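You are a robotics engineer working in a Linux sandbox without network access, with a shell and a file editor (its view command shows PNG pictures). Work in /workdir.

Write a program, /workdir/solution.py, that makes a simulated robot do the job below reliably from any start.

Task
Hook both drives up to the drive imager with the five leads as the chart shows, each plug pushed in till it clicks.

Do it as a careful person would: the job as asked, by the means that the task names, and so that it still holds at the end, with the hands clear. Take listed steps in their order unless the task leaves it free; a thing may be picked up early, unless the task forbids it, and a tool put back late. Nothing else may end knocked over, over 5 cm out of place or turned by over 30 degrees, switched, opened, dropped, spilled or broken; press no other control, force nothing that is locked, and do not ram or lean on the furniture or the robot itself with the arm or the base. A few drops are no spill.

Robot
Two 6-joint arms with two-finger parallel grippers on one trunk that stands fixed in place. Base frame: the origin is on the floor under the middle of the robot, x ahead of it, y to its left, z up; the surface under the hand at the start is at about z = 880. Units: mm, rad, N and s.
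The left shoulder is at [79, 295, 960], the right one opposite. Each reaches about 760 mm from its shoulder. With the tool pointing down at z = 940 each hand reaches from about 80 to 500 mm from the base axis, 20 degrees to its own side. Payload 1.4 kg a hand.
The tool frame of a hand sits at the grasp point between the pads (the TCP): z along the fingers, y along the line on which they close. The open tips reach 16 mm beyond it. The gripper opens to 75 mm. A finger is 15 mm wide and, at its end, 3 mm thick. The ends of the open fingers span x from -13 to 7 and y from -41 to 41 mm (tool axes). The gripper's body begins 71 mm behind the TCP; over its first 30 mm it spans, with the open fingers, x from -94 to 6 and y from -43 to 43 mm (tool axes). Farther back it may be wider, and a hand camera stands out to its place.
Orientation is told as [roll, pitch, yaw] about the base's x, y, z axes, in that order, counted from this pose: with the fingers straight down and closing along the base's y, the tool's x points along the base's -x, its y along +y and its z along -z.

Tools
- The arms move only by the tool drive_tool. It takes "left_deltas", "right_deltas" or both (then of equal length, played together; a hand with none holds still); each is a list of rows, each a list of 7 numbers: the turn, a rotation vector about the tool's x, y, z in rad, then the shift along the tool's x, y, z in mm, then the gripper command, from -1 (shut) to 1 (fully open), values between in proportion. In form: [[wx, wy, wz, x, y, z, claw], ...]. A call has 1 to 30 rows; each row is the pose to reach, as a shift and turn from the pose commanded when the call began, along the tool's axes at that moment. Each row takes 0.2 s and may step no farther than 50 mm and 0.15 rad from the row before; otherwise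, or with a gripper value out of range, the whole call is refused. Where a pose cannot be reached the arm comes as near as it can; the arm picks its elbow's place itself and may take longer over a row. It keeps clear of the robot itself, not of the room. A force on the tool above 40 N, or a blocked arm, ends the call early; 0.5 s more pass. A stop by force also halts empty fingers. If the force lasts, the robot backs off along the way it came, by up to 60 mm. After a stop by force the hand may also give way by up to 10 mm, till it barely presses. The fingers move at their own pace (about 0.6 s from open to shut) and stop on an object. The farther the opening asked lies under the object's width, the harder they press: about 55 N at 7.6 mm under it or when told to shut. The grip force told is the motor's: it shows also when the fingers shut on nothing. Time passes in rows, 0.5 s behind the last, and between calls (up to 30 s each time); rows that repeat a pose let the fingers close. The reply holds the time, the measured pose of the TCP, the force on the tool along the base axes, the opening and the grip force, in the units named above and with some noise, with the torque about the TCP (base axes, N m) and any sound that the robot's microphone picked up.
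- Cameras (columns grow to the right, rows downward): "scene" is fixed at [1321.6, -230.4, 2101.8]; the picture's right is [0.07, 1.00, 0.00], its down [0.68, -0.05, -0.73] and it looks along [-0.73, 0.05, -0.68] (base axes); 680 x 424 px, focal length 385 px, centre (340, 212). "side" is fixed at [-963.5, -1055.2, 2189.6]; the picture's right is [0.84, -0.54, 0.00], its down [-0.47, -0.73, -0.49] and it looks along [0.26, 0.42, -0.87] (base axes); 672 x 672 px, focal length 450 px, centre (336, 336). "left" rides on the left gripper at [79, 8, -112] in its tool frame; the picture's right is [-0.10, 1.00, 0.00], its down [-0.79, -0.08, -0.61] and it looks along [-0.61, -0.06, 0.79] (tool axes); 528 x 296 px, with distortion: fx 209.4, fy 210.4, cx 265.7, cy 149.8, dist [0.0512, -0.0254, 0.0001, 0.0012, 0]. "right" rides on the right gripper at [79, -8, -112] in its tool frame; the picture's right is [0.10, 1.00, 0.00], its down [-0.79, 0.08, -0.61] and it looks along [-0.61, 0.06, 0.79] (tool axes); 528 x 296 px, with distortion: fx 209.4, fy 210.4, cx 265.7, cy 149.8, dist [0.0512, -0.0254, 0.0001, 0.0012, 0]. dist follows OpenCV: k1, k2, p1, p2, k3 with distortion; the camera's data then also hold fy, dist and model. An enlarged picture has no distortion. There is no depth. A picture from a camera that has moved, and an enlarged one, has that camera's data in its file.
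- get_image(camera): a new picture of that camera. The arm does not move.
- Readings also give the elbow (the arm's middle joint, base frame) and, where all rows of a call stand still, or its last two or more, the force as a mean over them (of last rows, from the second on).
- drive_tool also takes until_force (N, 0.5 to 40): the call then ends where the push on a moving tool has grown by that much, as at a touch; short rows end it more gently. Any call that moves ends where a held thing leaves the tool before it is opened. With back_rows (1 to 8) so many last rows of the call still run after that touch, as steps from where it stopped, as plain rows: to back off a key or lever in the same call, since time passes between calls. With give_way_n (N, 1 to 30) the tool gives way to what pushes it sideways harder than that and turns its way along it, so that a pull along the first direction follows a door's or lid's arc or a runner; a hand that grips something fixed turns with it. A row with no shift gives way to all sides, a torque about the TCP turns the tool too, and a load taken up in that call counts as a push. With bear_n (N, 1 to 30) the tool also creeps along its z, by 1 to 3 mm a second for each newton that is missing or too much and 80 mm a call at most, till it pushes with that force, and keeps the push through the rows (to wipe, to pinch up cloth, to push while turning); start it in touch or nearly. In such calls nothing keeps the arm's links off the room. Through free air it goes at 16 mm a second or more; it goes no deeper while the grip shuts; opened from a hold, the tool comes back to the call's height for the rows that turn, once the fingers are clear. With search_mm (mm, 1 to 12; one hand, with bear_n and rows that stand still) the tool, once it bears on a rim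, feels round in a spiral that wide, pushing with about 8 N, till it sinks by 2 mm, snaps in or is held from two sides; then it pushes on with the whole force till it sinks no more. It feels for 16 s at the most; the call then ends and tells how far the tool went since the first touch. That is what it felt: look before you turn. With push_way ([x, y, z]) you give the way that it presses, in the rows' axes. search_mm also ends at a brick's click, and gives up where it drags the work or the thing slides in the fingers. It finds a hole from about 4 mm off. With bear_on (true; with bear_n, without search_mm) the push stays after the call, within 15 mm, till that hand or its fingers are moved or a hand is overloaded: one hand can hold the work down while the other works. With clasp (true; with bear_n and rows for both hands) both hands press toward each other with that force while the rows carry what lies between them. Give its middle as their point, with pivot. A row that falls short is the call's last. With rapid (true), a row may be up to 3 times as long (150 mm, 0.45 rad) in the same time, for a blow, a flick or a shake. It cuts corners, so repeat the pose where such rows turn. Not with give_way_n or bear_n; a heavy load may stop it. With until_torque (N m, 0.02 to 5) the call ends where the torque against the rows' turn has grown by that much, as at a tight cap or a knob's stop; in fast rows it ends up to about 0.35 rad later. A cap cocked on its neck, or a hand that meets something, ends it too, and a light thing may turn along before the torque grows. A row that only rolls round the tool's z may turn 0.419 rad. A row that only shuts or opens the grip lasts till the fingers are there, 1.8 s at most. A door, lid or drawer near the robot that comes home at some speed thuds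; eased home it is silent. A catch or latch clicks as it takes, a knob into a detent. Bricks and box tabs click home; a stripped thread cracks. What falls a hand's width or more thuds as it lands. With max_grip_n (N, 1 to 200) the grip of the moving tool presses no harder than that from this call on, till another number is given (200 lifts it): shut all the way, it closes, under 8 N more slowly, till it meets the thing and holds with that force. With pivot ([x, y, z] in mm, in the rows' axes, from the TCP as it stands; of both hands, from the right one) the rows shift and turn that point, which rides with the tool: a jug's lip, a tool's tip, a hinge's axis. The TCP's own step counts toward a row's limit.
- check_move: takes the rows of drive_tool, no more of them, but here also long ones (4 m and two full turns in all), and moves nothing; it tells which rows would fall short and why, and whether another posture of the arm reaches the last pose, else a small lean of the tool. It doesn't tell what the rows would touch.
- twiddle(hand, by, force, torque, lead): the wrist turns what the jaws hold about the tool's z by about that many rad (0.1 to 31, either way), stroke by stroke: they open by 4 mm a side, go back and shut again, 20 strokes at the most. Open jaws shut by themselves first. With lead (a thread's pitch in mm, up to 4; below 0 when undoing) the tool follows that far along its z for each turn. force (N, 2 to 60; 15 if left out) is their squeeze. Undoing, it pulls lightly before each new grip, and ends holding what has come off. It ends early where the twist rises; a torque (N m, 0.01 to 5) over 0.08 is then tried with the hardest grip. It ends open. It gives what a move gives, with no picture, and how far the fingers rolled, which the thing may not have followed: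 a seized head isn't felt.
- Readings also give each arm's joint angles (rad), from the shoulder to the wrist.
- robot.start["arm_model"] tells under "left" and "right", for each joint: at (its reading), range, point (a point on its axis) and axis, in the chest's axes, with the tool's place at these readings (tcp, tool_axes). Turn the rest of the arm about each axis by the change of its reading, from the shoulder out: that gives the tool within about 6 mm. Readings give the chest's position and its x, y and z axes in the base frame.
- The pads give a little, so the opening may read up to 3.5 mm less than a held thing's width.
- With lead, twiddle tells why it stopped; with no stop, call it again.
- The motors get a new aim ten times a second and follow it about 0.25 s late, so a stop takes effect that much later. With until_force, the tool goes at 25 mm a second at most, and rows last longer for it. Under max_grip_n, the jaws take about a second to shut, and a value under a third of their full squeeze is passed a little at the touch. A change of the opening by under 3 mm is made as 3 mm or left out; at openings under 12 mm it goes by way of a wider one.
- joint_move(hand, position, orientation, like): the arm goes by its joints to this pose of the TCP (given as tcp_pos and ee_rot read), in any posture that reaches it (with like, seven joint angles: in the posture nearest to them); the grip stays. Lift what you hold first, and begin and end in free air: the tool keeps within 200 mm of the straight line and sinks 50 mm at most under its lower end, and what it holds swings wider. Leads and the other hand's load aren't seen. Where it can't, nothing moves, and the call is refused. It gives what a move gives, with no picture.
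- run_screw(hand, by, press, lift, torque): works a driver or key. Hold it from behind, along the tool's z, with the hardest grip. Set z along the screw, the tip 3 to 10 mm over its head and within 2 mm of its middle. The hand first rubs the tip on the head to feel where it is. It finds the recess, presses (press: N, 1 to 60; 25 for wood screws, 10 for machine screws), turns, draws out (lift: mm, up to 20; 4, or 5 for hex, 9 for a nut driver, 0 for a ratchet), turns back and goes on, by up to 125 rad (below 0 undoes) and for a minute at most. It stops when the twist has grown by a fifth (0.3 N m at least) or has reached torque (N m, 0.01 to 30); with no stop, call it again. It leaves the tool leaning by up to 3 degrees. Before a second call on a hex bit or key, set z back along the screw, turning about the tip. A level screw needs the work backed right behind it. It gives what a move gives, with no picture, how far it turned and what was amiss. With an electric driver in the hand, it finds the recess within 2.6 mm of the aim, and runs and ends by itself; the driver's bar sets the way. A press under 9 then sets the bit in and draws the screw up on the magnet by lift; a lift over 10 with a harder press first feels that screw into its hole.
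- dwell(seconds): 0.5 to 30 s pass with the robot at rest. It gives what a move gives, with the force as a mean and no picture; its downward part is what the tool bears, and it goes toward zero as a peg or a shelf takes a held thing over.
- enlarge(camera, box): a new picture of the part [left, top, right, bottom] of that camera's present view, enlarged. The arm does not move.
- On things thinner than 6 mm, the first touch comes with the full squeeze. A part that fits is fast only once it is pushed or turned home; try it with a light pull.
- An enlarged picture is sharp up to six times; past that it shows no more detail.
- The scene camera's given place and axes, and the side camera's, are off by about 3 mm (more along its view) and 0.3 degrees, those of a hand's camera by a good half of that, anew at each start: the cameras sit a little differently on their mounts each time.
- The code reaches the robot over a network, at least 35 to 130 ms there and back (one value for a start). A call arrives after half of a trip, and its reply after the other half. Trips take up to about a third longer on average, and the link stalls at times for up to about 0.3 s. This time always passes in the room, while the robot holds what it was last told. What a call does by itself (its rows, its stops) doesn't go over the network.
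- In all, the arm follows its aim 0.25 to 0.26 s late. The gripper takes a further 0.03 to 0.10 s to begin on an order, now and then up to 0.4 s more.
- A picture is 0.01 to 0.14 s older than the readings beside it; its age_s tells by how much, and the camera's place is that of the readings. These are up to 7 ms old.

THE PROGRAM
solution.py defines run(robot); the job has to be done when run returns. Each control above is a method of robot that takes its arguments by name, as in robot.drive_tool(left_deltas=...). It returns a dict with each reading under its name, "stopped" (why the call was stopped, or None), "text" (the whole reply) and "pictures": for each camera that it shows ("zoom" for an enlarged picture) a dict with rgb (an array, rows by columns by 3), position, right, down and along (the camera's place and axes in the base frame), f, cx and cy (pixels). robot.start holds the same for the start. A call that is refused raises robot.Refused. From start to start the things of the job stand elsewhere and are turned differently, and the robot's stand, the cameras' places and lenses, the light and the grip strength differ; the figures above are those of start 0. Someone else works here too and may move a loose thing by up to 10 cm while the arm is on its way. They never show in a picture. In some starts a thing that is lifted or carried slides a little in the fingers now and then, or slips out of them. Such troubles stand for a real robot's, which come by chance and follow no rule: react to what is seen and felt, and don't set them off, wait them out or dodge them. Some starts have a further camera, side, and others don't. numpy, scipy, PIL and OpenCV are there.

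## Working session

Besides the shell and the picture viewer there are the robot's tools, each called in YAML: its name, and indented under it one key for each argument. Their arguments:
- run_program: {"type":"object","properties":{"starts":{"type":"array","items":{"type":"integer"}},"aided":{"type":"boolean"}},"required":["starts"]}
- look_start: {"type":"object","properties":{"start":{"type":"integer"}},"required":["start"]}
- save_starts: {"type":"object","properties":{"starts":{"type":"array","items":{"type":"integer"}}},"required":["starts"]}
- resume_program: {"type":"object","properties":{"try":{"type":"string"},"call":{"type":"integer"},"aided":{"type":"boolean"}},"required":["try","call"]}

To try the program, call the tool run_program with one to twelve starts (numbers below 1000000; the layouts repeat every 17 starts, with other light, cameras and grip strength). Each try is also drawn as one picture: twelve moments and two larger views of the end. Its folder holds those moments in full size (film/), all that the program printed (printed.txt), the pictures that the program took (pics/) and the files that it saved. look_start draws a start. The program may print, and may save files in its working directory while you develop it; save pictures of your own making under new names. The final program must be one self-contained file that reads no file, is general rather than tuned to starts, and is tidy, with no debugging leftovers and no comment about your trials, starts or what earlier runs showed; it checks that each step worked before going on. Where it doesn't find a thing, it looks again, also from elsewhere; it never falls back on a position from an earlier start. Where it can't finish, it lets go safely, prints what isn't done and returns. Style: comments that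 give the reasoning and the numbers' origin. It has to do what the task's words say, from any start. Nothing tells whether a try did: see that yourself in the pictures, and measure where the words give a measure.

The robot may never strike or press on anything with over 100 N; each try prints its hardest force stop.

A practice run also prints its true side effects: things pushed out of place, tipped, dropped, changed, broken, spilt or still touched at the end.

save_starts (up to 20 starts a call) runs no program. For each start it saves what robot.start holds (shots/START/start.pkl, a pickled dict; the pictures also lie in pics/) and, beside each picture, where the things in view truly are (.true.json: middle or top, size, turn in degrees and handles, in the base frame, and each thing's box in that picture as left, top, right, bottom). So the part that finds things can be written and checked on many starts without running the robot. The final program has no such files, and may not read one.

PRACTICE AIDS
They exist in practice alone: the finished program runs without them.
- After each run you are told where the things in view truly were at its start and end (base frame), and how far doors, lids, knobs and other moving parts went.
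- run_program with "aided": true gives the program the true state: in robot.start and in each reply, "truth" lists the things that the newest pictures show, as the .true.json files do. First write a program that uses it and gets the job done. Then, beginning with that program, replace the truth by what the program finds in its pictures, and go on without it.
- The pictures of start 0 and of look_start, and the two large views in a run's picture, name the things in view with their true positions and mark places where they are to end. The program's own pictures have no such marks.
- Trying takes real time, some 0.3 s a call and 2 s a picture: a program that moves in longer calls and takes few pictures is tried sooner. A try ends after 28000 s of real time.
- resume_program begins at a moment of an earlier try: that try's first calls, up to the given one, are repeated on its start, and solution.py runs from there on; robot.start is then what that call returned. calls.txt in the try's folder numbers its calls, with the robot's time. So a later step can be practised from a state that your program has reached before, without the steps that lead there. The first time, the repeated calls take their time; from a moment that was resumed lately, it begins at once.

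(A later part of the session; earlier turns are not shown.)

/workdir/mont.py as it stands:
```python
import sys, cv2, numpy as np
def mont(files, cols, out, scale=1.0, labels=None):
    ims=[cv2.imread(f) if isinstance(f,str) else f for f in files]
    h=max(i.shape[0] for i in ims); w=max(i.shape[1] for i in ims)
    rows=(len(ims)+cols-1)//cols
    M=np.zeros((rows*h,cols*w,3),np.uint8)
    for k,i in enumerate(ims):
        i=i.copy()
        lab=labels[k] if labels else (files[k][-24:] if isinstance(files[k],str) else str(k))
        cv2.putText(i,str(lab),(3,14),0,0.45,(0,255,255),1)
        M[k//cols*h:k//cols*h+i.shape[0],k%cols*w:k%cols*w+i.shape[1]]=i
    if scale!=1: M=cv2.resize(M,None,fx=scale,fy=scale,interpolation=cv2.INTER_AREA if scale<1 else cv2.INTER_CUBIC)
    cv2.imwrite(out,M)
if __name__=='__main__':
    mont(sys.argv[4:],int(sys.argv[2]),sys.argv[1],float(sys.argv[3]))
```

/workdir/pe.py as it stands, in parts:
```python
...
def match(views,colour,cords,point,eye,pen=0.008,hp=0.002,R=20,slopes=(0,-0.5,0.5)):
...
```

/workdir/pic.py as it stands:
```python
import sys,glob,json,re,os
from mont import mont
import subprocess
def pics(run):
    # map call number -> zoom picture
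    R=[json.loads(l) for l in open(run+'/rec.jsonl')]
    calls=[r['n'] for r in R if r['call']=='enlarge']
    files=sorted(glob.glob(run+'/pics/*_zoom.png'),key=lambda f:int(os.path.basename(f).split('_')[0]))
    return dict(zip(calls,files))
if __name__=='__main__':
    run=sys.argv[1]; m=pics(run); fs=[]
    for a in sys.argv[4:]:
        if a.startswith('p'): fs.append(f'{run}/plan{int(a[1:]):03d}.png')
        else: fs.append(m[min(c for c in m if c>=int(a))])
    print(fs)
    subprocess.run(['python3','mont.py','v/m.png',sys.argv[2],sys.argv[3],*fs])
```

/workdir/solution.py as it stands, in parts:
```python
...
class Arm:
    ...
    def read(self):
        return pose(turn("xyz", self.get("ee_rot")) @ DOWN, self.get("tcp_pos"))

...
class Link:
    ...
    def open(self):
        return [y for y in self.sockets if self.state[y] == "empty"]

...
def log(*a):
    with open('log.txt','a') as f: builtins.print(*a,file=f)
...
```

```bash
cd /workdir; ls runs/073_start324 | grep -v plan; head -c 600 runs/073_start324/views.jsonl; echo; sed -n 1,60p src/dbg.py | cut -c1-220 | head -40; sed -n 215,300p src/c_arm.py; grep -n "in socket" runs/065_start294/log.txt | tr -s ' '
```

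```text
calls.txt
film
film.png
log.txt
pics
printed.txt
rec.jsonl
solution.py
start.pkl
views.jsonl
{"n": 4, "camera": [[0.09137177058264147, 0.7449859909993802, 0.6607927608223815, 365.0000000000001], [0.9957053685646022, -0.058420086406461964, -0.07181860842352389, 184.49999999999997], [-0.014900286984587292, 0.664517092871909, -0.7471244974760523, 335.59999999999974], [0.0, 0.0, 0.0, 1.0]], "mat": [-0.21439796686172485, 0.1392531841993332]}
{"n": 5, "camera": [[0.1363569112170266, 0.7508968722521794, 0.6461893530577911, -111.2835515793461], [0.9906470908801895, -0.10665499254838315, -0.08510613312283553, 123.7645222234702], [0.0050133914638084386, 0.6517504122027072, -0.7584169473974272, 

import json, pickle, builtins, sys, traceback
np.set_printoptions(suppress=True, linewidth=200, precision=2)
def log(*a):
    with open('log.txt','a') as f: builtins.print(*a,file=f)
class Rec:
    def __init__(s,robot): pickle.dump(robot.start,open('start.pkl','wb')); s.robot=robot; s.start=robot.start; s.Refused=robot.Refused; s.n=0
    def __getattr__(s,name):
        def f(**kw):
            r=getattr(s.robot,name)(**kw); s.n+=1; s.last=r
            with open('rec.jsonl','a') as fh:
                fh.write(json.dumps({'n':s.n,'call':name,'kw':kw,'r':{k:v for k,v in r.items() if k not in('pictures','text')},'text':r['text'][:300]},default=lambda o:o.tolist())+'\n')
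            return r
        return f
def state(A,tag=''):
    T=A.tool(); e=Rotation.from_matrix(T[:3,:3]@DOWN).as_euler('ZYX',degrees=True)
    q=inverse(A.sign,A.read())[0]; qt=inverse(A.sign,A.told)[0]
    extra={k:v for k,v in A.reply.items() if not k.startswith(('left','right','chest','pictures','text','clock','stopped','truth','arm_model','stops so far'))}
    log(A.robot.n,tag,A.side,T[:3,3].round(1),e.round(1),'cmd-read',(A.told-A.read())[:3,3].round(1),'dq',np.round((qt-q)*1000).astype(int),'F',A.get('wrist_force'),'M',A.get('ft_torque'),'w',A.get('width'),A.get('finger
def outside(robot,X,r,cams=('scene',)):
    for cam in cams:
        p=robot.start['pictures'][cam] if cam in robot.start['pictures'] else robot.get_image(camera=cam)['pictures'][cam]
        d=np.array(X,float)-p['position']; u,v=p['cx']+p['f']*(d@p['right'])/(d@p['along']), p['cy']+p['f']*(d@p['down'])/(d@p['along'])
        h=r*p['f']/np.linalg.norm(d); H,W=p['rgb'].shape[:2]
        robot.enlarge(camera=cam,box=[int(max(0,u-h)),int(max(0,v-h*H/W)),int(min(W,u+h)),int(min(H,v+h*H/W))])
def pstr(T):
    return f"{T[:3,3].round(1)} ypr {Rotation.from_matrix(T[:3,:3]).as_euler('ZYX',degrees=True).round(1)}"
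def overlay(view,plugs,name=None,k=2,devices=False):
    im=cv2.resize(view.rgb[:,:,::-1].astype(np.uint8),None,fx=k,fy=k,interpolation=cv2.INTER_CUBIC)
    for colour,T,*rest in plugs:
        _,uv,_,c=plug_outline(view,T,KIND[colour])
        for p,cc in zip(uv,c): cv2.circle(im,tuple(np.clip((p*k-0.5)*8,-9e4,9e4).round().astype(int).tolist()),7,(255,255,255) if cc else (255,0,255),-1,cv2.LINE_AA,3)
        if rest: cv2.putText(im,'%.2f'%rest[0],tuple(np.clip(view.project(T[:3,3])*k,-9e3,9e3).astype(int).tolist()),0,0.4,(255,255,0),1)
    if devices:
        for p in device_edges_in(view,view.camera,np.zeros(view.size[::-1],np.float32))[1]: cv2.circle(im,tuple(((p*k-0.5)*8).round().astype(int).tolist()),6,(0,255,0),-1,cv2.LINE_AA,3)
    if name: cv2.imwrite(name,im)
    return im
def keep(view,name):
    with open(name+'.pkl','wb') as f: pickle.dump({'rgb':view.rgb.astype(np.uint8),'f':view.f,'cx':view.centre[0],'cy':view.centre[1],'camera':view.camera,'mat':view.mat,'hidden':getattr(view,'hidden',np.zeros(1)).astype
def draw_plan(P,plugs=(),cords=(),name=None,marks=()):
        return view.covered_by(apply(tool, solid) for solid in fingers + [block((-96, 8), (-60, 60), (-75, -62))])

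    def look(self, at=None, width=None):
        """A picture of the whole view, or of a patch this wide (mm) round a point."""
        box = np.r_[0, 0, LENS["size"]]
        if at is not None:
            point = apply(inv(self.tool() @ self.camera_on_tool()), at)
            half = LENS["size"] / 2 * np.clip(width * LENS["f"] / point[2] / LENS["size"][0], 1 / 6, 1)
            middle = np.clip(LENS["centre"] + LENS["f"] * point[:2] / point[2], half, LENS["size"] - half)
            box = np.r_[middle - half, middle + half]
        picture = self.robot.enlarge(camera=self.side, box=[int(round(b)) for b in box])["pictures"]["zoom"]
        read = camera_pose(picture) @ inv(self.mount)
        view = View(picture, self.true_from(read) @ self.camera_on_tool(), self.mat)
        view.read = read
        return view

    def pin(self, views, camera, spread, hidden):
        """Fit pictures from one pose, the widest first, to the devices, from this guess of the camera's
        pose and its covariance. Gives the share of edges found in the best one, and both anew."""
        best = 0.0
        for view in views:
            guess, view.camera = view.camera, camera
            mask = np.maximum(self.hidden_by_hand(view), view.covered_by(hidden))
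            fit = fit_devices(view, spread, mask, least=10 if best else 25)
            view.camera = guess
            log("  cal fit", fit and round(fit[2], 2), fit and untwist(inv(camera) @ fit[0]) * [57, 57, 57, 1, 1, 1])  #dbg
            if fit and fit[2] > 0.5:
                camera, spread, best = fit[0], np.linalg.inv(np.linalg.inv(spread) + fit[1]), max(best, fit[2])
        return best, camera, spread

    def calibrate(self, views, hidden=()):
        """Learn the arm's errors from these pictures by a Kalman filter's step. Tells whether the
        devices were recognised. If they fit poorly, what was learnt in other postures is doubted."""
        def camera(errors):
            tool = shift(*-errors[6:9]) @ forward(self.sign, joints + errors[:6])
            return tool @ shift(*errors[9:]) @ self.mount

        joints = inverse(self.sign, views[0].read)[0]
        expected = camera(self.errors)
        J = np.array([untwist(inv(expected) @ camera(self.errors + d)) / 1e-4 for d in np.eye(12) * 1e-4]).T
        best = (0.0,)
        for doubt in (DRIFT, FIRST_SPREAD / 2):
            if best[0] < 0.7:
                prior = self.spread + np.diag(doubt**2)
                before = J @ prior @ J.T + np.diag(PLAY**2)
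                fit = self.pin(views, expected, before, hidden)
                best = (*fit, before, prior) if fit[0] > best[0] + 0.1 else best
        if not best[0]:
            log("calibrate failed")  #dbg
            return False
        _, found, after, before, prior = best
        gain = prior @ J.T @ np.linalg.inv(before)
        self.errors = self.errors + gain @ untwist(inv(expected) @ found)
        self.spread = prior - gain @ (before - after) @ gain.T
        self.play = self.camera_on_tool() @ inv(camera(self.errors)) @ found @ inv(self.camera_on_tool())
        for view in views:
            view.camera = found
        return True

    def find_devices(self):
        """Look for the devices from above, from further places if need be."""
        for x, y, yaw in ((450, 170, 0.0), (450, 40, -0.3), (360, 170, 0.0), (480, 280, 0.0), (380, 20, -0.3)):
            self.errors, self.play, self.mat = np.r_[np.zeros(8), BENCH_Z, np.zeros(3)], np.eye(4), None
            self.spread = np.diag(FIRST_SPREAD**2)
            self.move(tool_pose((x, self.sign * y, 230), self.sign * yaw, 0.0))
            view = self.look()
            x, y, yaw, score = labels_in(view)
            log("labels", self.side, x, y, yaw, score)  #dbg
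            # A turn of the devices on the bench is the same as an error of the arm's first joint.
            root = arm_root(self.sign) * [1, 1, 0]
            self.errors[0], self.mat = self.sign * yaw, view.mat
            self.errors[6:9] = root + turn("z", -yaw) @ ([x, y, BENCH_Z] - root)
            view = self.look((20, 0, 40), 560)
            if score > 0.25 and self.calibrate([view]):
                # What lies just before the devices is the mat for certain.
                uv = view.project(block(np.arange(-100, -10, 3), np.arange(-250, 250, 3), (0,)))
                self.mat = commonest_hue(sample(view.soft, uv[view.inside(uv)]))
                # A single view tells turns from shifts only poorly: stay open to the next ones.
                self.spread += np.diag(FIRST_SPREAD**2) / 16
                self.oriented = True
                return True
        return False

    def look_over(self, plan, x, y):
        """Add a patch of 560 x 300 mm round this point to the plan. It is seen in the upper half of
        the picture, which the fingers don't hide; 260 mm is as high as they can point straight down."""
490: in socket blue -229.0 [ 0.2 -0.1 0. ] ypr [-0.1 -0.9 -0.6] 0.89
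493: in socket yellow -185.0 [-1.5 -0. 0. ] ypr [-1.3 0.8 0.4] 0.82
496: in socket yellow -185.0 [-0.6 -0.1 0.1] ypr [-1.2 -0.5 0.2] 0.82
499: in socket blue -92 [-0.2 -1. -0. ] ypr [1.6 0. 0.4] 0.84
502: in socket yellow -45 [-0.7 -0.1 0. ] ypr [-0.5 0.9 0.2] 0.81
505: in socket green 3 [-3. 1.5 -0.1] ypr [-0.8 -0.8 -0.8] 0.85
509: in socket green 3 [0. 0.2 0. ] ypr [-0.4 -1.4 -0.2] 0.84
512: in socket green 3 [-0. 0.2 -0. ] ypr [-0.7 -1.1 -1.1] 0.83
515: in socket red 43 [ 0.1 1. -0. ] ypr [-1.5 -0.6 -0.2] 0.85
518: in socket yellow 90 [-0.3 0.6 0. ] ypr [-0.1 1.3 -0.2] 0.81
521: in socket green 177.0 [-0.4 -0.5 -0. ] ypr [0.9 1.7 0.3] 0.89
524: in socket red 210.0 [-0.2 0.1 0.1] ypr [ 0.5 -1.2 -0.2] 0.9
527: in socket yellow 249.0 [-0.2 0.2 0.1] ypr [ 0.1 -1.3 -0.1] 0.81
```

```bash
cd /workdir; sed -n 1,75p src/b_view.py; cat pn.py | head -40
```

```text
# ---------------------------------------------------------------- pictures and edge fitting


class View:
    """An enlarged (hence undistorted) picture and the pose of its camera."""

    def __init__(self, picture, camera, mat=None):
        self.rgb = picture["rgb"].astype(np.float32)
        self.f, self.centre = picture["f"], np.array([picture["cx"], picture["cy"]])
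        self.size = np.array(self.rgb.shape[1::-1])
        self.camera = camera
        self.soft = cv2.GaussianBlur(self.rgb, (0, 0), 0.7)
        # Until the mat's hue is known, it is taken from the upper third, which the fingers leave free.
        self.mat = commonest_hue(self.soft[:self.size[1] // 3]) if mat is None else mat
        self.maps = colour_maps(self.soft, self.mat)

    def pixels(self, in_camera):
        return self.centre + self.f * in_camera[..., :2] / np.maximum(in_camera[..., 2:], 1.0)

    def project(self, points):
        return self.pixels(apply(inv(self.camera), points))

    def on_level(self, uv, z):
        """Where these pixels' rays meet the level z; nowhere (nan) if they don't."""
        rays = np.append((uv - self.centre) / self.f, np.ones(uv.shape[:-1] + (1,)), axis=-1)
        rays = rays @ self.camera[:3, :3].T
        depth = (z - self.camera[2, 3]) / np.where(rays[..., 2:] < -0.05, rays[..., 2:], np.nan)
        return self.camera[:3, 3] + rays * depth

    def covered_by(self, solids):
        """A mask of the pixels that these convex solids (their corners) fill."""
        mask = np.zeros(self.size[::-1], np.uint8)
        for corners in solids:
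            points = apply(inv(self.camera), corners)
            if points[:, 2].max() > 1:
                uv = np.clip(self.pixels(points), -9999, 9999).astype(np.int32)
                cv2.fillConvexPoly(mask, cv2.convexHull(uv), 1)
        return mask.astype(np.float32)

    def inside(self, uv, margin=3):
        return np.all((uv > margin) & (uv < self.size - margin), axis=-1)


def camera_pose(picture):
    axes = np.array([picture["right"], picture["down"], picture["along"]]).T
    return pose(Rotation.from_matrix(axes).as_matrix(), picture["position"])


def sample(image, uv):
    """Bilinear look-up; a pixel's middle lies at a half."""
    grid = (uv.reshape(len(uv), -1, 2) - 0.5).astype(np.float32)
    values = cv2.remap(image, grid, None, cv2.INTER_LINEAR, borderMode=cv2.BORDER_REPLICATE)
    return values.reshape(uv.shape[:-1] + image.shape[2:])


def rises(image, uv, normal, reach, span=0.5):
    """The image's rise over twice span pixels, every half pixel along each point's normal."""
    steps = np.arange(-np.ceil(reach), np.ceil(reach) + 0.1, 0.5)[:, None]
    ahead, behind = (sample(image, uv[:, None] + normal[:, None] * (steps + d)) for d in (span, -span))
    return ahead - behind


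def nearest_peaks(rise):
    """Where each row of rises peaks (pixels from its middle), the near peak preferred, and how high."""
    steps = (np.arange(rise.shape[1]) - rise.shape[1] // 2) / 2
    k = np.clip((rise * np.exp(-0.5 * (steps / steps[-1]) ** 2)).argmax(1), 1, len(steps) - 2)
    a, b, c = (rise[np.arange(len(k)), k + i] for i in (-1, 0, 1))
    return steps[k] + 0.5 * np.clip(0.5 * (a - c) / np.minimum(a - 2 * b + c, -1e-6), -1, 1), b


def normal_flow(view, points, normal):
    """Pixels moved along the normal for a small twist of points given in the camera's frame."""
    depth = points[:, 2:]
    grad = view.f / depth * np.c_[normal, -(normal * points[:, :2]).sum(1) / depth[:, 0]]
"""Collect the recorded pinches: plan cord, plan camera, the two pinch views."""
import sys,glob,re,json,pickle,numpy as np
import solution as S
from gv import getview
S.log=lambda *a:None
def collect(run):
    R={(d:=json.loads(l))['n']:d for l in open(run+'/rec.jsonl')}
    st=pickle.load(open(run+'/start.pkl','rb'))
    class Rb: start=st
    arms={s:S.Arm(Rb,s) for s in('left','right')}
    def vh(n):
        side=R[n]['kw']['camera']; a=arms[side]
        k=max(k for k in R if k<n and side+'_width' in R[k]['r']); a.reply=R[k]['r']
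        v=getview(run,n); return v,a.hidden_by_hand(v)
    L=open(run+'/log.txt').read().split('\n'); seen=[]; out=[]
    for i,l in enumerate(L):
        if m:=re.match(r'(\d+) seen',l): seen.append(int(m[1]))
        m=re.match(r'CARRY (\w+) \[.*?\] by (\w+) at \[\s*(\S+)\s+(\S+?)\s*\]',l) or re.match(r'(?:SWING|DRAW) (\w+) (\w+) \[\s*(\S+)\s+(\S+?)\s*\]',l)
        if m:
            o=[x for x in L[i:i+9] if 'cord offset' in x]
            if o:
                w=None
                for x in L[i+1:i+25]:
                    if re.match(r'\d+\s+(shut|higher)',x): w=float(re.search(r' w (\S+)',x)[1])
                    if ' seen ' in x or 'laid' in x: break
                nums=re.findall(r"-?[0-9.]+",o[-1].split("offset")[1]); old=(float(nums[0]),float(nums[1]),float(nums[-1]))
                odd=np.hypot(*old[:2])>=7 or old[2]<0.7 or not w
                if odd or np.random.rand()<0.3:
                    n=seen[-1]; zs=[]; k=n
                    while R[k]['call']=='enlarge' and R[k-1]['call']=='drive_tool' and R[k-2]['call']=='enlarge' and R[k-3]['call']=='enlarge' and len(zs)<12:
                        zs=[k-2,k]+zs; k-=4
                        while k>1 and R[k]['call']!='enlarge': k-=1
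                    plan=S.Plan([])
                    for z in zs: plan.add(*vh(z))
                    p=np.array([float(m[3]),float(m[4])])
                    leads=plan.loose(m[1]) if zs else []
                    if leads:
                        lead=min(leads,key=lambda ld:ld.gap_to(p))
                        ns=[k for k in sorted(R) if k>n and R[k]['call']=='enlarge'][:2]
                        if lead.gap_to(p)<5:
```

```bash
cd /workdir; cat gv.py; ls shots | head -3; python3 -c "
import glob,json
f=sorted(glob.glob('shots/*/pics/*scene*.true.json'))[0]; print(open(f).read()[:500])"; cat > ec.py <<'E'
"""Collect the end-check views."""
import sys,glob,re,json,pickle,numpy as np
import solution as S
from pic import pics
out=[]
for run in sorted(sum((glob.glob(f'runs/{k}_*') for k in sys.argv[1:]),[])):
    R={(d:=json.loads(l))['n']:d for l in open(run+'/rec.jsonl')}
    V={(d:=json.loads(l))['n']:d for l in open(run+'/views.jsonl')}
    P=pics(run)
    L=open(run+'/log.txt').read().split('\n')
    last=max(i for i,l in enumerate(L) if 'PUSH OK' in l)
    rows=[l for l in L[last:] if 'in socket' in l or l.startswith('AGAIN')]
    n0=max(int(l.split()[0]) for l in L[:last] if re.match(r'\d+ ',l))
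    # close views: second enlarge after a drive with opening 75
    ns=[n for n in sorted(R) if n>n0 and R[n]['call']=='enlarge' and R[n-1]['call']=='enlarge' and n in V and V[n]['camera'][2][3]>230]
    looks=[l for l in rows if 'in socket' in l]
    if len(ns)!=len(looks): print('skip',run,len(ns),len(looks)); continue
    again=[(l.split()[1],int(float(l.split()[2]))) for l in rows if l.startswith('AGAIN')]
    for n,l in zip(ns,looks):
        w=l.split(); out.append(dict(run=run[5:],n=n,colour=w[2],y=float(w[3]),pic=P[n],camera=V[n]['camera'],mat=V[n]['mat'],line=l,again=(w[2],int(float(w[3]))) in again))
pickle.dump(out,open('ec.pkl','wb')); print(len(out))
E
python3 ec.py 062 065 071 072 073
```

```text
import json,numpy as np,cv2
from pic import pics
from rp import loadpic
import solution as S
_c={}
def getview(run,n):
    if run not in _c: _c[run]=(pics(run),{(d:=json.loads(l))['n']:d for l in open(run+'/views.jsonl')})
    P,V=_c[run]; n=min(k for k in V if k>=n)
    return S.View(loadpic(P[n]),np.array(V[n]['camera']),np.array(V[n]['mat'],np.float32))
0
1
10
{"time_s": 0.0, "things": [{"name": "red data lead", "centre": [343.0, -98.0, 743.0], "corners": [[418.0, -78.0, 745.0], [384.0, -33.0, 745.0], [288.0, -106.0, 742.0], [330.0, -149.0, 742.0]], "top_z": 745.0, "box": [341, 277, 369, 301]}, {"name": "red data plug", "centre": [401.0, -21.0, 745.0], "size": [15.0, 11.0, 44.0], "yaw": -54.0, "tilt": 90, "foot_top_z": [740.0, 751.0], "box": [369, 293, 378, 301]}, {"name": "red data plug", "centre": [434.0, -66.0, 745.0], "size": [15.0, 11.0, 44.0], "
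672
```

```bash
cd /workdir && wc -l src/*.py && cat src/d_skill.py
```

```text
   122 src/a_geom.py
   161 src/b2_plug.py
   198 src/b3_plan.py
   218 src/b_view.py
   315 src/c_arm.py
   522 src/d_skill.py
    68 src/dbg.py
   483 src/e_job.py
  2087 total


# ---------------------------------------------------------------- carrying a lead by its cord

PLUG_LENGTH = BOOT_LENGTH + 2 * HALF_BODY + TIP_LENGTH
FINGER_TIP = 16.0          # how far the fingers reach beyond the TCP
LANDING_X = -38.0          # where the hanging plugs touch down, clear of the devices' fronts
LAID_HALF = 39.0           # and how far to each side of the lead's middle
BOOT_X = -2 * HALF_BODY - BOOT_LENGTH       # where the cord leaves a plug that is home
# N. The full squeeze, which a plug needs, would kink a cord and press it out of the fingers' tips.
CORD_SQUEEZE, FULL_SQUEEZE = 12, 200


def lean_of(tool):
    return np.arccos(np.clip(-tool[2, 2], -1, 1))


def hanging_height(length):
    """The tool's height when a plug on this much cord just touches the bench; the bend takes up 12 mm."""
    return FINGER_TIP + length + PLUG_LENGTH - 12


class CordGrip:
    """A way to pinch a cord that runs this way at a point, this far along it from a plug."""

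    def __init__(self, arm, point, way, yaw, along):
        self.arm, self.point, self.way, self.along = arm, point, way, along
        self.longer = max(along, CORD_LENGTH - along)
        self.tool = tool_pose((*point, FINGER_TIP), yaw, 0)
        for _ in range(2):      # a leaning finger touches with its rear corner
            rot = arm.eased(pose(turn("z", yaw) @ DOWN, self.tool[:3, 3]))[:3, :3]
            self.tool = pose(rot, (*point, 0) - rot @ (1 + 6 * np.clip(-5 * rot[2, 0], -1, 1), 0, FINGER_TIP))
        self.cost = None

    def lay_path(self, y):
        """Over the site, down till the plugs touch, then back and down as fast as cord is paid out."""
        hanging = hanging_height(self.longer)
        end = -222 + 0.6 * max(0, self.longer - 180)      # a short end sticks out and lands beside the hand
        spots = [(LANDING_X, hanging + 65), (LANDING_X, hanging), (LANDING_X - 22, hanging - 12),
                 (LANDING_X - 65, hanging - 47), (end + 38, 70), (end, 21)]
        y += 8 * self.arm.sign                            # it hangs that far toward the fingers' front
        return [self.arm.eased(tool_pose((x, y, z), -self.arm.sign * np.pi / 2, 0)) for x, z in spots]

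    def draw_path(self):
        """Along the cord and toward the bench's front edge, 10 mm above the mat. The stiff cord tries
        to straighten, and would spring a plug that got near that edge over it."""
        way = np.array([np.cos(self.way) - 1.1, np.sin(self.way)])
        end = np.maximum(self.point + 45 * way / np.linalg.norm(way), (min(-215, self.point[0]), UPSTAND_Y + 90))
        return [self.arm.eased(shift(*(end - self.point), 10) @ self.tool)]

    def swing_path(self, home, bend):
        """For a lead that is in the socket at home: up till its loose plug hangs, round till the cord
        has bent that far from straight out (rad, to the left), then down and back as cord is paid
        out. Places are in lengths of the cord between socket and hand, which is never drawn taut."""
        length, hanging = CORD_LENGTH - self.along, hanging_height(self.along)
        turned, side = -bend - self.way, np.sign(bend)
        x, y = (self.point - (BOOT_X, home)) / length * (1, side)
        path = []
        for x, y, z, share in ((x, y, 50, 0), (x, y, hanging + 25, 0), (-0.6, 0.2, hanging + 25, 0.5),
                               (-0.44, 0.54, hanging + 25, 1), (-0.44, 0.54, hanging, 1),
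                               (-0.51, 0.45, hanging - 12, 1), (-0.62, 0.3, hanging / 2 + 15, 1), (-0.73, 0.15, 21, 1)):
            most = np.sqrt(max(0.87**2 - ((z - SOCKET_Z) / length) ** 2, 0.1))
            x, y = length * min(1, most / np.hypot(x, y)) * np.array([x, y * side])
            yaw = heading(self.tool) + np.pi + share * turned
            path.append(self.arm.eased(tool_pose((BOOT_X + x, home + y, z), yaw, 0)))
        return path


def cord_grips(arm, lead, plan, avoid, along=CORD_LENGTH / 2):
    """The ways in which this arm can take a lead about this far along its cord, the best first."""
    heights, clearance, inland = plan.heights(), plan.clearance(lead), distance_to(~plan.mat)
    looming = cv2.dilate(heights, disc(8))      # seen from near, the cord may lie that far from the plan's
    grips = []
    for cord in lead.cords:
        ways = ways_along(cord)
        for k in range(3 if lead.unseen > 20 else 7, min(len(cord) - 2, 27), 2):
            point, way = cord[k], ways[k - 1:k + 1].mean()
            room = read_plan(clearance, [point])[0]
            if (room < 9 or read_plan(inland, [point])[0] < 3 or lead.hangs and point[0] < FRONT_X + 10
                    or any(np.linalg.norm(point - plug[:2, 3]) < 35 for plug in lead.plugs)):
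                continue
            for reverse, skew in itertools.product((0, np.pi), (0, 0.4, -0.4)):
                grip = CordGrip(arm, point, way, way + reverse + skew, lead.unseen + k * STRIDE)
                lean, uneven = lean_of(grip.tool), abs(grip.tool[2, 1])
                if (arm.slack(grip.tool) < -0.02 or lean > 0.7 or uneven > 0.22
                        or not keeps_clear(heights, grip.tool, 22)):
                    continue
                # Laid with the same turn of its U, the lead keeps the same side up.
                same_side = wrap(-np.sign(ways[-1] - ways[0] + 1e-9) * np.pi / 2 + reverse)
                # Fingers that lean or stand uneven get only a shallow hold on a cord.
                grip.cost = (0.08 * (grip.along - along) ** 2 + 40 * lean + 500 * max(0, lean - 0.3) + 300 * uneven
                             + 25 * abs(skew) + 6 * max(0, 16 - room) + 60 * (abs(same_side + arm.sign * np.pi / 2) > 1)
                             + 100 * (not keeps_clear(looming, grip.tool, 22))
                             + 120 * sum(np.linalg.norm(point - spot) < 30 for spot in avoid))
                grips.append(grip)
    # Grips at much the same place and turn stand or fall together, so one of each will do.
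    distinct = {}
    for grip in sorted(grips, key=lambda grip: grip.cost):
        distinct.setdefault((*np.round(grip.point / 30), np.round(heading(grip.tool) / 1.2)), grip)
    return list(distinct.values())[:10]


def cord_offset(views, lead, point, plan):
    """How far (x, y, z) from where the plan has it the cord runs at this point, by these pictures and their
    masks. A twisted cord arches up to 60 mm off the mat, and the plan then has it displaced along its
    camera's rays: so heights and slopes are tried along those. What is hidden counts neither way, and of
    equal fits the one nearest to the plan is taken. Also tells whether it was found, rising by under 45
    degrees: what is steeper is the bend of an upright loop, on which a finger would land."""
    cord = min(lead.cords, key=lambda cord: np.linalg.norm(cord - point, axis=1).min())
    line = np.linspace(cord[:-1], cord[1:], 2, endpoint=False, axis=1).reshape(-1, 2)
    along = (np.arange(len(line)) - np.linalg.norm(line - point, axis=1).argmin()) * STRIDE / 2
    line, along = np.insert(line[abs(along) < 45], 2, CORD_RADIUS, axis=1), along[abs(along) < 45]
    weight, eye = np.exp(-(along / 25) ** 2), plan.eye(point)
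    shifts, fits = block(np.arange(-20, 21), np.arange(-20, 21), (0,)), []
    scales = [view.f / apply(inv(view.camera), (*point, 0))[2] for view, _ in views]
    maps = [cv2.GaussianBlur(view.maps[lead.colour], (0, 0), 1.2 * mm) for (view, _), mm in zip(views, scales)]
    for height, slope in [(0, 0), *itertools.product(range(8, 65, 8), (0, -0.5, 0.5, -1, 1, -1.6, 1.6))]:
        raised, score = line + (eye - line) * np.maximum(height + slope * along, 0)[:, None] / eye[2], 0
        for (view, hidden), colour in zip(views, maps):
            uv = view.project(raised[:, None] + shifts)
            found = np.where(view.inside(uv) & (sample(hidden, uv) < 0.5), sample(colour, uv), 0.3)
            score = score + weight @ found / weight.sum() / len(views)
        merit = score - 0.008 * np.linalg.norm(shifts, axis=1) - 0.002 * height - 0.04 * abs(slope)
        best = merit.argmax()
        fits.append((merit[best], score[best], slope, shifts[best] + (eye - (*point, 0)) * height / eye[2]))
    _, score, slope, offset = max(fits, key=lambda fit: fit[0])
    log("   cord offset", offset.round(), "slope", slope, round(score, 2))  #dbg
    return offset, score > 0.42 and abs(slope) < 1


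def holds_cord(arm):
    """A cord reads a good 3 mm in the shut fingers, nothing 0, and two cords over 6."""
    return 2.0 < arm.get("width") < 5.0


def in_slit(arm, colour):
    """Whether a cord of this colour shows in the slit that the shut fingers leave above their tips."""
    view = arm.look()
    line = apply(view.camera @ inv(arm.camera_on_tool()), block((4,), np.arange(-2, 3), np.arange(-35, 0)))
    share = np.mean(sample(view.maps[colour], view.project(line)).reshape(5, -1).max(0) > 0.5)
    log("   in slit", round(share, 2))  #dbg
    return share > 0.3


def find_cord(lead, grip, plan):
    """Come down over a cord in two steps, with a picture at each. Gives its offset from the plan, or None."""
    def masked(view):
        return view, np.maximum(arm.hidden_by_hand(view), view.covered_by(DEVICES))

    arm = grip.arm
    if not arm.travel(shift(z=130) @ grip.tool, opening=22):
        return None
    far = arm.look()
    arm.calibrate([far], plan.seated)
    # From afar the cord may be faint or partly out of the picture, so that look only guides the hand.
    offset, _ = cord_offset([masked(far)], lead, grip.point, plan)
    over = shift(z=30) @ shift(*offset) @ grip.tool
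    if not arm.travel(over if keeps_clear(plan.heights(), over, 22) else shift(z=30) @ grip.tool):
        return None
    near = arm.look(offset + (*grip.point, CORD_RADIUS), 170)
    offset, found = cord_offset([masked(far), masked(near)], lead, grip.point, plan)
    return offset if found else None


def pinch(lead, grip, plan):
    """Take a lead by its cord. The bench's height is unsure by 4 mm, so the fingers feel for it; but
    a cord that arches over their pads is taken in the air, 10 mm above their tips."""
    arm, offset = grip.arm, find_cord(lead, grip, plan)
    if offset is None:
        return False
    offset[2] = offset[2] - 10 if offset[2] > 20 else 0
    # Where the cord lies nearer to something than was thought, a spot a little along it will do.
    way, heights = np.array([np.cos(grip.way), np.sin(grip.way), 0]), plan.heights()
    tools = [shift(*(offset + along * way)) @ grip.tool for along in (0, -6, 6, -12, 12)]
    tools = [tool for tool in tools if keeps_clear(heights, shift(z=4) @ tool, 18)]
    if not tools:
        return False
    arm.touch_down(tools[0], beyond=0 if offset[2] else 5)
    state(arm, "   down")  #dbg
    arm.move(opening=0, hold=6, max_grip_n=CORD_SQUEEZE)
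    state(arm, "   shut")  #dbg
    # Only the fingers' last 15 mm grip a cord.
    for rise in (15, 28, 41):
        if arm.get("width") > 2.0 or not in_slit(arm, lead.colour):
            break
        arm.move(opening=22, hold=4)
        arm.move(shift(z=rise) @ tools[0], speed=0.3)
        arm.move(opening=0, hold=6)
        state(arm, "   higher")  #dbg
    lifted = holds_cord(arm) and arm.move(shift(z=12) @ arm.tool(), speed=0.3, hold=0)
    arm.catch_up()
    return lifted and holds_cord(arm)


def release_cord(arm):
    arm.move(opening=30, hold=3)
    here = arm.tool()
    arm.travel(shift(z=max(0, 130 - here[2, 3])) @ here, max_grip_n=FULL_SQUEEZE)


def lies_well(arm, colour, longer):
    """Whether a strip of 14 mm at the front edge shows none of the cord (60 square mm) that the hand has
    laid down, and whether a lead that is held near its middle lies as a U: with two strands across a line
    behind where the plug of its shorter end should be."""
    def seen(xs, half):
        uv = view.project(block(xs, arm.tool()[1, 3] + np.arange(-half, half), (CORD_RADIUS,)))
        return (view.inside(uv) & (sample(found, uv) > 0.5)).reshape(len(xs), -1)

    view, uneven = arm.look(), longer - CORD_LENGTH / 2
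    found = view.maps[colour] * (1 - arm.hidden_by_hand(view))
    strands = ndimage.label(seen(np.arange(-2, 3) - 120 - 1.1 * uneven, 100).any(0))[1]
    log("   strands", strands, "uneven", uneven, "over the edge", seen(np.arange(-256, -242), 130).sum())  #dbg
    return (strands >= 2 or uneven > 30) and seen(np.arange(-256, -242), 130).sum() < 30


def carry(lead, grip, y, plan):
    """Lift a lead by its cord till the plugs hang, and lay it down with them facing the devices. A plug
    that topples the wrong way twists the cord, or goes over the front edge and would draw the lead after
    it: so the lead is lifted again, twice at most, before the fingers open."""
    arm, path = grip.arm, grip.lay_path(y)
    # Rising toward the plugs lifts them from where they lie instead of dragging them.
    over = grip.point + 0.7 * (lead.middle - grip.point) * (lead.middle[0] < LANDING_X + 30)
    top = tool_pose((over[0], max(over[1], UPSTAND_Y + 125), path[0][2, 3]), -arm.sign * np.pi / 2, 0)
    carried = pinch(lead, grip, plan)
    for lift in [[shift(z=25) @ arm.tool(), top]] + [[shift(z=60) @ path[-1]]] * 2:
        carried = carried and arm.move(*lift, *path[:2], speed=0.6, smooth=True, hold=3) and holds_cord(arm)
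        arm.catch_up()
        carried = carried and arm.move(*path[2:], speed=0.5)
        state(arm, "   laid")  #dbg
        if not (carried and holds_cord(arm)) or lies_well(arm, lead.colour, grip.longer):
            break
    release_cord(arm)
    return carried


def draw(lead, grip, path, plan):
    """Move a lead's loose end by its cord."""
    if pinch(lead, grip, plan):
        grip.arm.move(*path, speed=0.35)
    release_cord(grip.arm)


# ---------------------------------------------------------------- taking a plug and pushing it home

NOSE = HALF_BODY + TIP_LENGTH
# How far the fingers lean forward on a plug, the best first: at 0.5 their slanting front edge (see
# PAD) stands upright, clear of the device's top.
TILTS = (0.5, 0.62, 0.38, 0.74, 0.26)
PUSHES = (18, 26, 32, 38, 44)        # N, up to where the robot stops by itself
# A plug that hasn't clicked stops 2 to 3 mm short of its seat, and a picture tells that to about 1 mm.
HOME, HOME_IF_CLICKED = 1.4, 2.2
# A socket takes a plug from 1.3 mm off, and a picture may be as far out: so where the plug stays on
# the rim though it seems to be right, the spots round that are tried.
MOUTH_SPOTS = ((0, 0), (1.2, 0), (-1.2, 0), (0, 1.2), (0, -1.2))
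# The joints give like springs (N mm / rad): measured from the lag behind the command under load.
STIFFNESS = np.array([80, 80, 80, 10, 10, 10]) * 1000.0


def roll_of(plug):
    """How far a plug is rolled from lying flat, whichever side is up."""
    return wrap(2 * np.arctan2(plug[2, 1], plug[2, 2])) / 2


def on_its_side(plug):
    """Whether it is rolled by over 55 degrees: the hand can't follow that far and clear the mat."""
    return abs(roll_of(plug)) > 0.96


def across(plug, kind):
    """How wide the plug is between the fingers."""
    return THICKNESS if on_its_side(plug) else WIDTH[kind]


def plug_grip(plug, tilt, reverse=False):
    """The tool's pose on a plug's rear half, which leaves 6 mm between fingers and device when it
    is home. The fingers end 4.5 mm under its middle: on a flat plug, that is 1 mm above the mat.
    Shutting, they turn it square from 14 degrees; the hand rolls by the rest, and grips less deep for it."""
    pitch = np.clip(-np.arcsin(plug[2, 0]), -0.25, 0.6)
    askew = roll_of(plug) - on_its_side(plug) * np.sign(roll_of(plug)) * np.pi / 2
    roll = askew - np.clip(askew, -0.25, 0.25)
    return (pose(turn("ZYX", [heading(plug), pitch, roll]), plug[:3, 3])
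            @ tool_pose((-7, 0, 4 * abs(roll) - 4.5 + 15 * np.cos(tilt) + 7 * np.sin(tilt)), reverse * np.pi, tilt))


def seat_of(y):
    """The pose of a plug that is home in the socket at y."""
    return shift(-HALF_BODY, y, SOCKET_Z)


def plug_solid(plug, kind, margin):
    half = np.array([-1, 1])
    return apply(plug, block((-HALF_BODY - BOOT_LENGTH - margin, NOSE + margin),
                             half * (WIDTH[kind] / 2 + margin), half * (THICKNESS / 2 + margin)))


def can_take(arm, tool, width, heights):
    return arm.slack(tool) > 0 and keeps_clear(heights, tool, width + 10)


def in_hand(arm, view, colour, held):
    """The plug's pose in the tool's frame, found anew from this guess; None if it isn't there."""
    tool = view.camera @ inv(arm.camera_on_tool())
    best = (None, 0.0)
    for turned, reach in ((0, 2), (0, 5), (0.3, 5), (-0.3, 5)):
        guess = tool @ held @ pose(turn("y", turned))
        spread = np.diag((np.array([0.02, 0.04, 0.02, 0.7, 0.4, 0.7]) * reach) ** 2)
        best = max(best, fit_plug(view, colour, guess, spread, reach), key=lambda fit: fit[1])
        if best[1] > 0.75:
            break
    if best[1] > 0.55:      # the first fit is held back by the guess
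        best = fit_plug(view, colour, best[0], np.diag(np.array([0.04, 0.08, 0.04, 2, 1, 2]) ** 2), 1.5)
    log("    in hand", pstr(inv(tool) @ best[0]), round(best[1], 2))  #dbg
    return inv(tool) @ best[0] if best[1] > 0.55 else None


def shut_on(arm, width):
    """Tells whether the fingers hold something this wide; if not, they open again. The pads give
    by about 1 mm, and a cord pinched along with a plug would add 3."""
    arm.move(opening=0, hold=3, max_grip_n=FULL_SQUEEZE)
    state(arm, "   shut")  #dbg
    if -2.6 < arm.get("width") - width < 0.6:
        return True
    arm.move(opening=width + 10, hold=2)
    return False


def take_plug(arm, colour, plug, plan, *grip):
    """Pick a plug off the bench with this grip. Gives its pose in the tool's frame, or None."""
    width = across(plug, KIND[colour])
    tool = plug_grip(plug, *grip)
    if not arm.travel(shift(z=100) @ tool, shift(z=28) @ tool, opening=width + 22):
        return None
    # It may have been moved since the last look.
    arm.calibrate([arm.look()], plan.seated)
    found, share = plug_at(arm.look(plug[:3, 3], 100), colour, plug[:3, 3], heading(plug) + np.linspace(-0.3, 0.3, 5))
    log("   hover", found is not None and pstr(found), share)  #dbg
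    if share > 0.55 and across(found, KIND[colour]) == width and abs(wrap(heading(found) - heading(plug))) < 0.4:
        tool = plug_grip(found, *grip)
        if keeps_clear(plan.heights(), tool, width + 8):
            arm.opening = width + 10
            short = arm.touch_down(tool, beyond=1)
            state(arm, "   down")  #dbg
            held = inv(arm.tool()) @ found
            # On a plug the fingers would stop 10 mm short; a rolled hand's lower finger meets the mat early.
            if short < 5.5 + 4 * abs(tool[2, 1]) and shut_on(arm, width):
                # The pads centre it and turn it square to themselves.
                square = np.sign(held[1, :3]) * (np.abs(held[1, :3]) == np.abs(held[1, :3]).max())
                held[:3, :3] = held[:3, :3] @ Rotation.align_vectors([held[1, :3]], [square])[0].as_matrix()
                held[1, 3] = 0
                return held
    arm.travel(shift(z=100) @ tool)
    return None


def pressing(arm, plug, held, force):
    """The command (as a reading) that keeps the held plug in this pose while it presses on with a
    force: the joints are sent as far beyond their places as their springs give under it."""
    q = arm.joints_for(plug @ inv(held))[0]
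    read = forward(arm.sign, q) @ held
    torques = jacobian(arm.sign, q, apply(read, (NOSE, 0, 0)))[3:].T @ read[:3, 0] * force
    return forward(arm.sign, q + torques / STIFFNESS)


class Insertion:
    """Brings a held plug to the socket at y and pushes it home."""

    def __init__(self, arm, colour, held, y, seated):
        self.arm, self.colour, self.held, self.y, self.seated = arm, colour, held, y, seated
        self.aim = arm.aim
        self.miss = None
        self.stuck = False           # whether the socket holds the plug, though it hasn't clicked

    def goal(self, depth):
        return shift(depth - TIP_LENGTH, *self.aim) @ seat_of(self.y)

    def tool_at(self, depth):
        return self.goal(depth) @ inv(self.held)

    def depth(self):
        return apply(self.arm.tool() @ self.held, (NOSE, 0, 0))[0]

    def press(self, *forces):
        return [pressing(self.arm, self.goal(2), self.held, force) for force in forces]

    def sight(self):
        """See plug and socket from where the hand is; False if either isn't recognised. The plug's
        distance from the camera is unsure by 2 mm, so the miss is where the ray to its tip meets the device."""
        arm, mouth = self.arm, np.array([0, self.y, SOCKET_Z])
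        close = arm.look(mouth - (10, 0, 0), 170)
        held = in_hand(arm, close, self.colour, self.held)
        if held is None:
            return False
        in_camera = inv(arm.camera_on_tool()) @ held
        # The fingers and the plugs hide much of a drive, so the imager has to be in view as well.
        wide = arm.look(mouth * (1, 0.75, 1), 360)
        if not arm.calibrate([wide, close], self.seated + [plug_solid(close.camera @ in_camera, KIND[self.colour], 2)]):
            return False
        self.held = arm.camera_on_tool() @ in_camera
        tip = apply(close.camera @ in_camera, (NOSE, 0, 0))
        ray = tip - close.camera[:3, 3]
        self.miss = (tip - ray * (tip[0] - 0.7) / ray[0] - mouth)[1:]
        log("    tip", pstr(shift(*-mouth) @ close.camera @ in_camera @ shift(NOSE)), "miss", self.miss, "aim", self.aim, "tcp", arm.get("tcp_pos"))  #dbg
        return True

    def well_held(self):
        """Whether the plug, which may slide or turn in the fingers, can still go home without
        the fingers' meeting the device, or the hand camera's meeting the cords."""
        tool = self.tool_at(TIP_LENGTH)
        points = apply(tool, hand_points(WIDTH[KIND[self.colour]]))
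        return lean_of(tool) < 1.0 and points[points[:, 2] < IMAGER_TOP, 0].max(initial=-99) < -0.5

    def push(self, force):
        """Tells whether the plug clicked. The push is kept under a second, after which the robot takes
        itself for blocked, and a rapid row allows for 12 N."""
        ramp = list(np.linspace(8, force, 1 + int(np.ceil((force - 8) / 12))))
        self.arm.drive(self.press(*ramp, *ramp[::-1], 4), rapid=True)
        log("   push", force, self.arm.reply.get("heard"), round(self.depth(), 1), self.arm.get("wrist_force"))  #dbg
        return "snap" in str(self.arm.reply.get("heard"))

    def push_home(self, forces=PUSHES):
        """Ever firmer pushes; tells whether the plug clicked."""
        for force in forces:
            if self.push(force):
                # It may click 2 mm before its seat. With the arm's give, a seated one reads 6.5 to 10 mm deep.
                self.push(PUSHES[0])
                if self.depth() < 6.7:
                    self.push(PUSHES[1])
                return True
            # A plug that has got no deeper is on the rim, where a firmer push would turn it.
            if self.depth() < 1.2 and not (self.sight() and self.depth() > 1.2):
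                break
        return False

    def back_off(self):
        """Draw the plug back gently; False if the socket holds it."""
        if self.arm.move(self.tool_at(-22), speed=0.6) and self.depth() < -6:
            return self.arm.move(self.tool_at(-13), speed=0.6)
        self.stuck = self.depth() > -6
        log("   stuck", self.depth())  #dbg
        return False

    def run(self):
        """Tells whether the plug is home."""
        arm, here = self.arm, self.arm.tool()
        # The cord is drawn along well before the plugs that are in, and over their cords.
        over = shift(z=36) @ self.tool_at(-16)
        rise = shift(np.clip(-45 - here[0, 3], -20, 0), 0, 22) @ here
        arm.travel(rise, speed=0.6, hold=0)
        if not arm.move(shift(z=over[2, 3] - rise[2, 3]) @ rise, shift(-20) @ over, over, self.tool_at(-13), speed=0.6):
            return False
        spots = list(MOUTH_SPOTS)
        for _ in range(8):
            if not (self.sight() and self.well_held()):
                return False
            # One unbroken run: started anew, the joints stick and jump. It ends leaning on with 4 N.
            rows = arm.rows_between(arm.true_from(arm.told), self.tool_at(-12), 0.5)
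            arm.drive(rows + [arm.read_for(self.tool_at(d)) for d in (-9, -6, -3, 0, 2)] + self.press(1, 2.5, 4, 4))
            if self.sight():
                miss = self.miss
                if self.depth() > -2.5 and min(np.abs(miss).max(), np.abs(miss - spots[0]).max()) < 1.4:
                    if self.push_home():
                        arm.aim = (arm.aim + self.aim) / 2
                        return True
                    spots = [spot for spot in spots if np.abs(miss - spot).max() > 0.7] or list(MOUTH_SPOTS)
                self.aim = np.clip(self.aim - 0.7 * np.clip(miss - spots[0], -4, 4), -6, 6)
            # The joints' friction accounts for 10 mm at most: beyond that, the cord is caught.
            if not self.back_off() or np.abs(self.miss).max() > 10:
                return False
        return False


def withdrawal(tool):
    """Back along the fingers till they are off a plug, and then up."""
    return tool @ shift(z=-22), shift(-10, 0, 55) @ tool @ shift(z=-22)


def let_go(arm, width):
    """Stop pressing, open a little, since other plugs are near, and rise."""
    here = arm.tool()
    arm.move(here, hold=0)
    arm.move(opening=width + 10, hold=3)
    arm.travel(*withdrawal(here), speed=0.6)


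def set_down(arm, width, tool):
    """Carry the held plug to where the tool has this pose, put it on the mat and rise."""
    if arm.get("width") > 1:
        here = arm.tool()
        clear = shift(np.clip(-60 - here[0, 3], -25, 0), 0, 0 if here[2, 3] > 40 else 20) @ here
        if arm.travel(clear, shift(z=85 - clear[2, 3]) @ clear, shift(z=70) @ tool, shift(z=25) @ tool, speed=0.6):
            arm.touch_down(shift(z=3) @ tool)
    let_go(arm, width)


def in_socket(view, colour, y):
    """How far the plug in the socket at y stands out of its seat; inf if no plug is there."""
    spread = np.diag(np.square([0.02, 0.03, 0.03, 3, 0.4, 0.3]))
    plug, share = max((fit_plug(view, colour, shift(-out) @ seat_of(y), spread, 2.5) for out in (0, 3.5)),
                      key=lambda fit: fit[1])
    log("   in socket", colour, y, pstr(inv(seat_of(y)) @ plug), round(share, 2))  #dbg
    return -HALF_BODY - plug[0, 3] if share > 0.45 else np.inf


def view_of_sockets(arm, y, seated, back):
    """A sharp picture from above of the sockets round y, pinned to the devices; None if that fails."""
    arm.travel(tool_pose((-back, y, 190), 0, 0), opening=75)
    views = [arm.look((0, 0.75 * y, SOCKET_Z), 480), arm.look((-10, y, SOCKET_Z), 180)]
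    return views[1] if arm.calibrate(views, seated) else None


def push_again(arm, colour, y, out, seated, forces):
    """Take a plug that stands out of its seat by this much, push and let go. Tells whether it clicked."""
    plug, width, clicked = shift(-out) @ seat_of(y), WIDTH[KIND[colour]], False
    tool = plug_grip(plug, TILTS[0])
    if arm.travel(shift(z=70) @ tool, shift(z=28) @ tool, opening=width + 12):
        if arm.touch_down(tool) < 5.5 and shut_on(arm, width):
            held = inv(arm.tool()) @ plug
            held[1, 3] = 0
            insertion = Insertion(arm, colour, held, y, seated)
            clicked = insertion.sight() and insertion.push_home(forces)
    let_go(arm, width)
    return clicked
```

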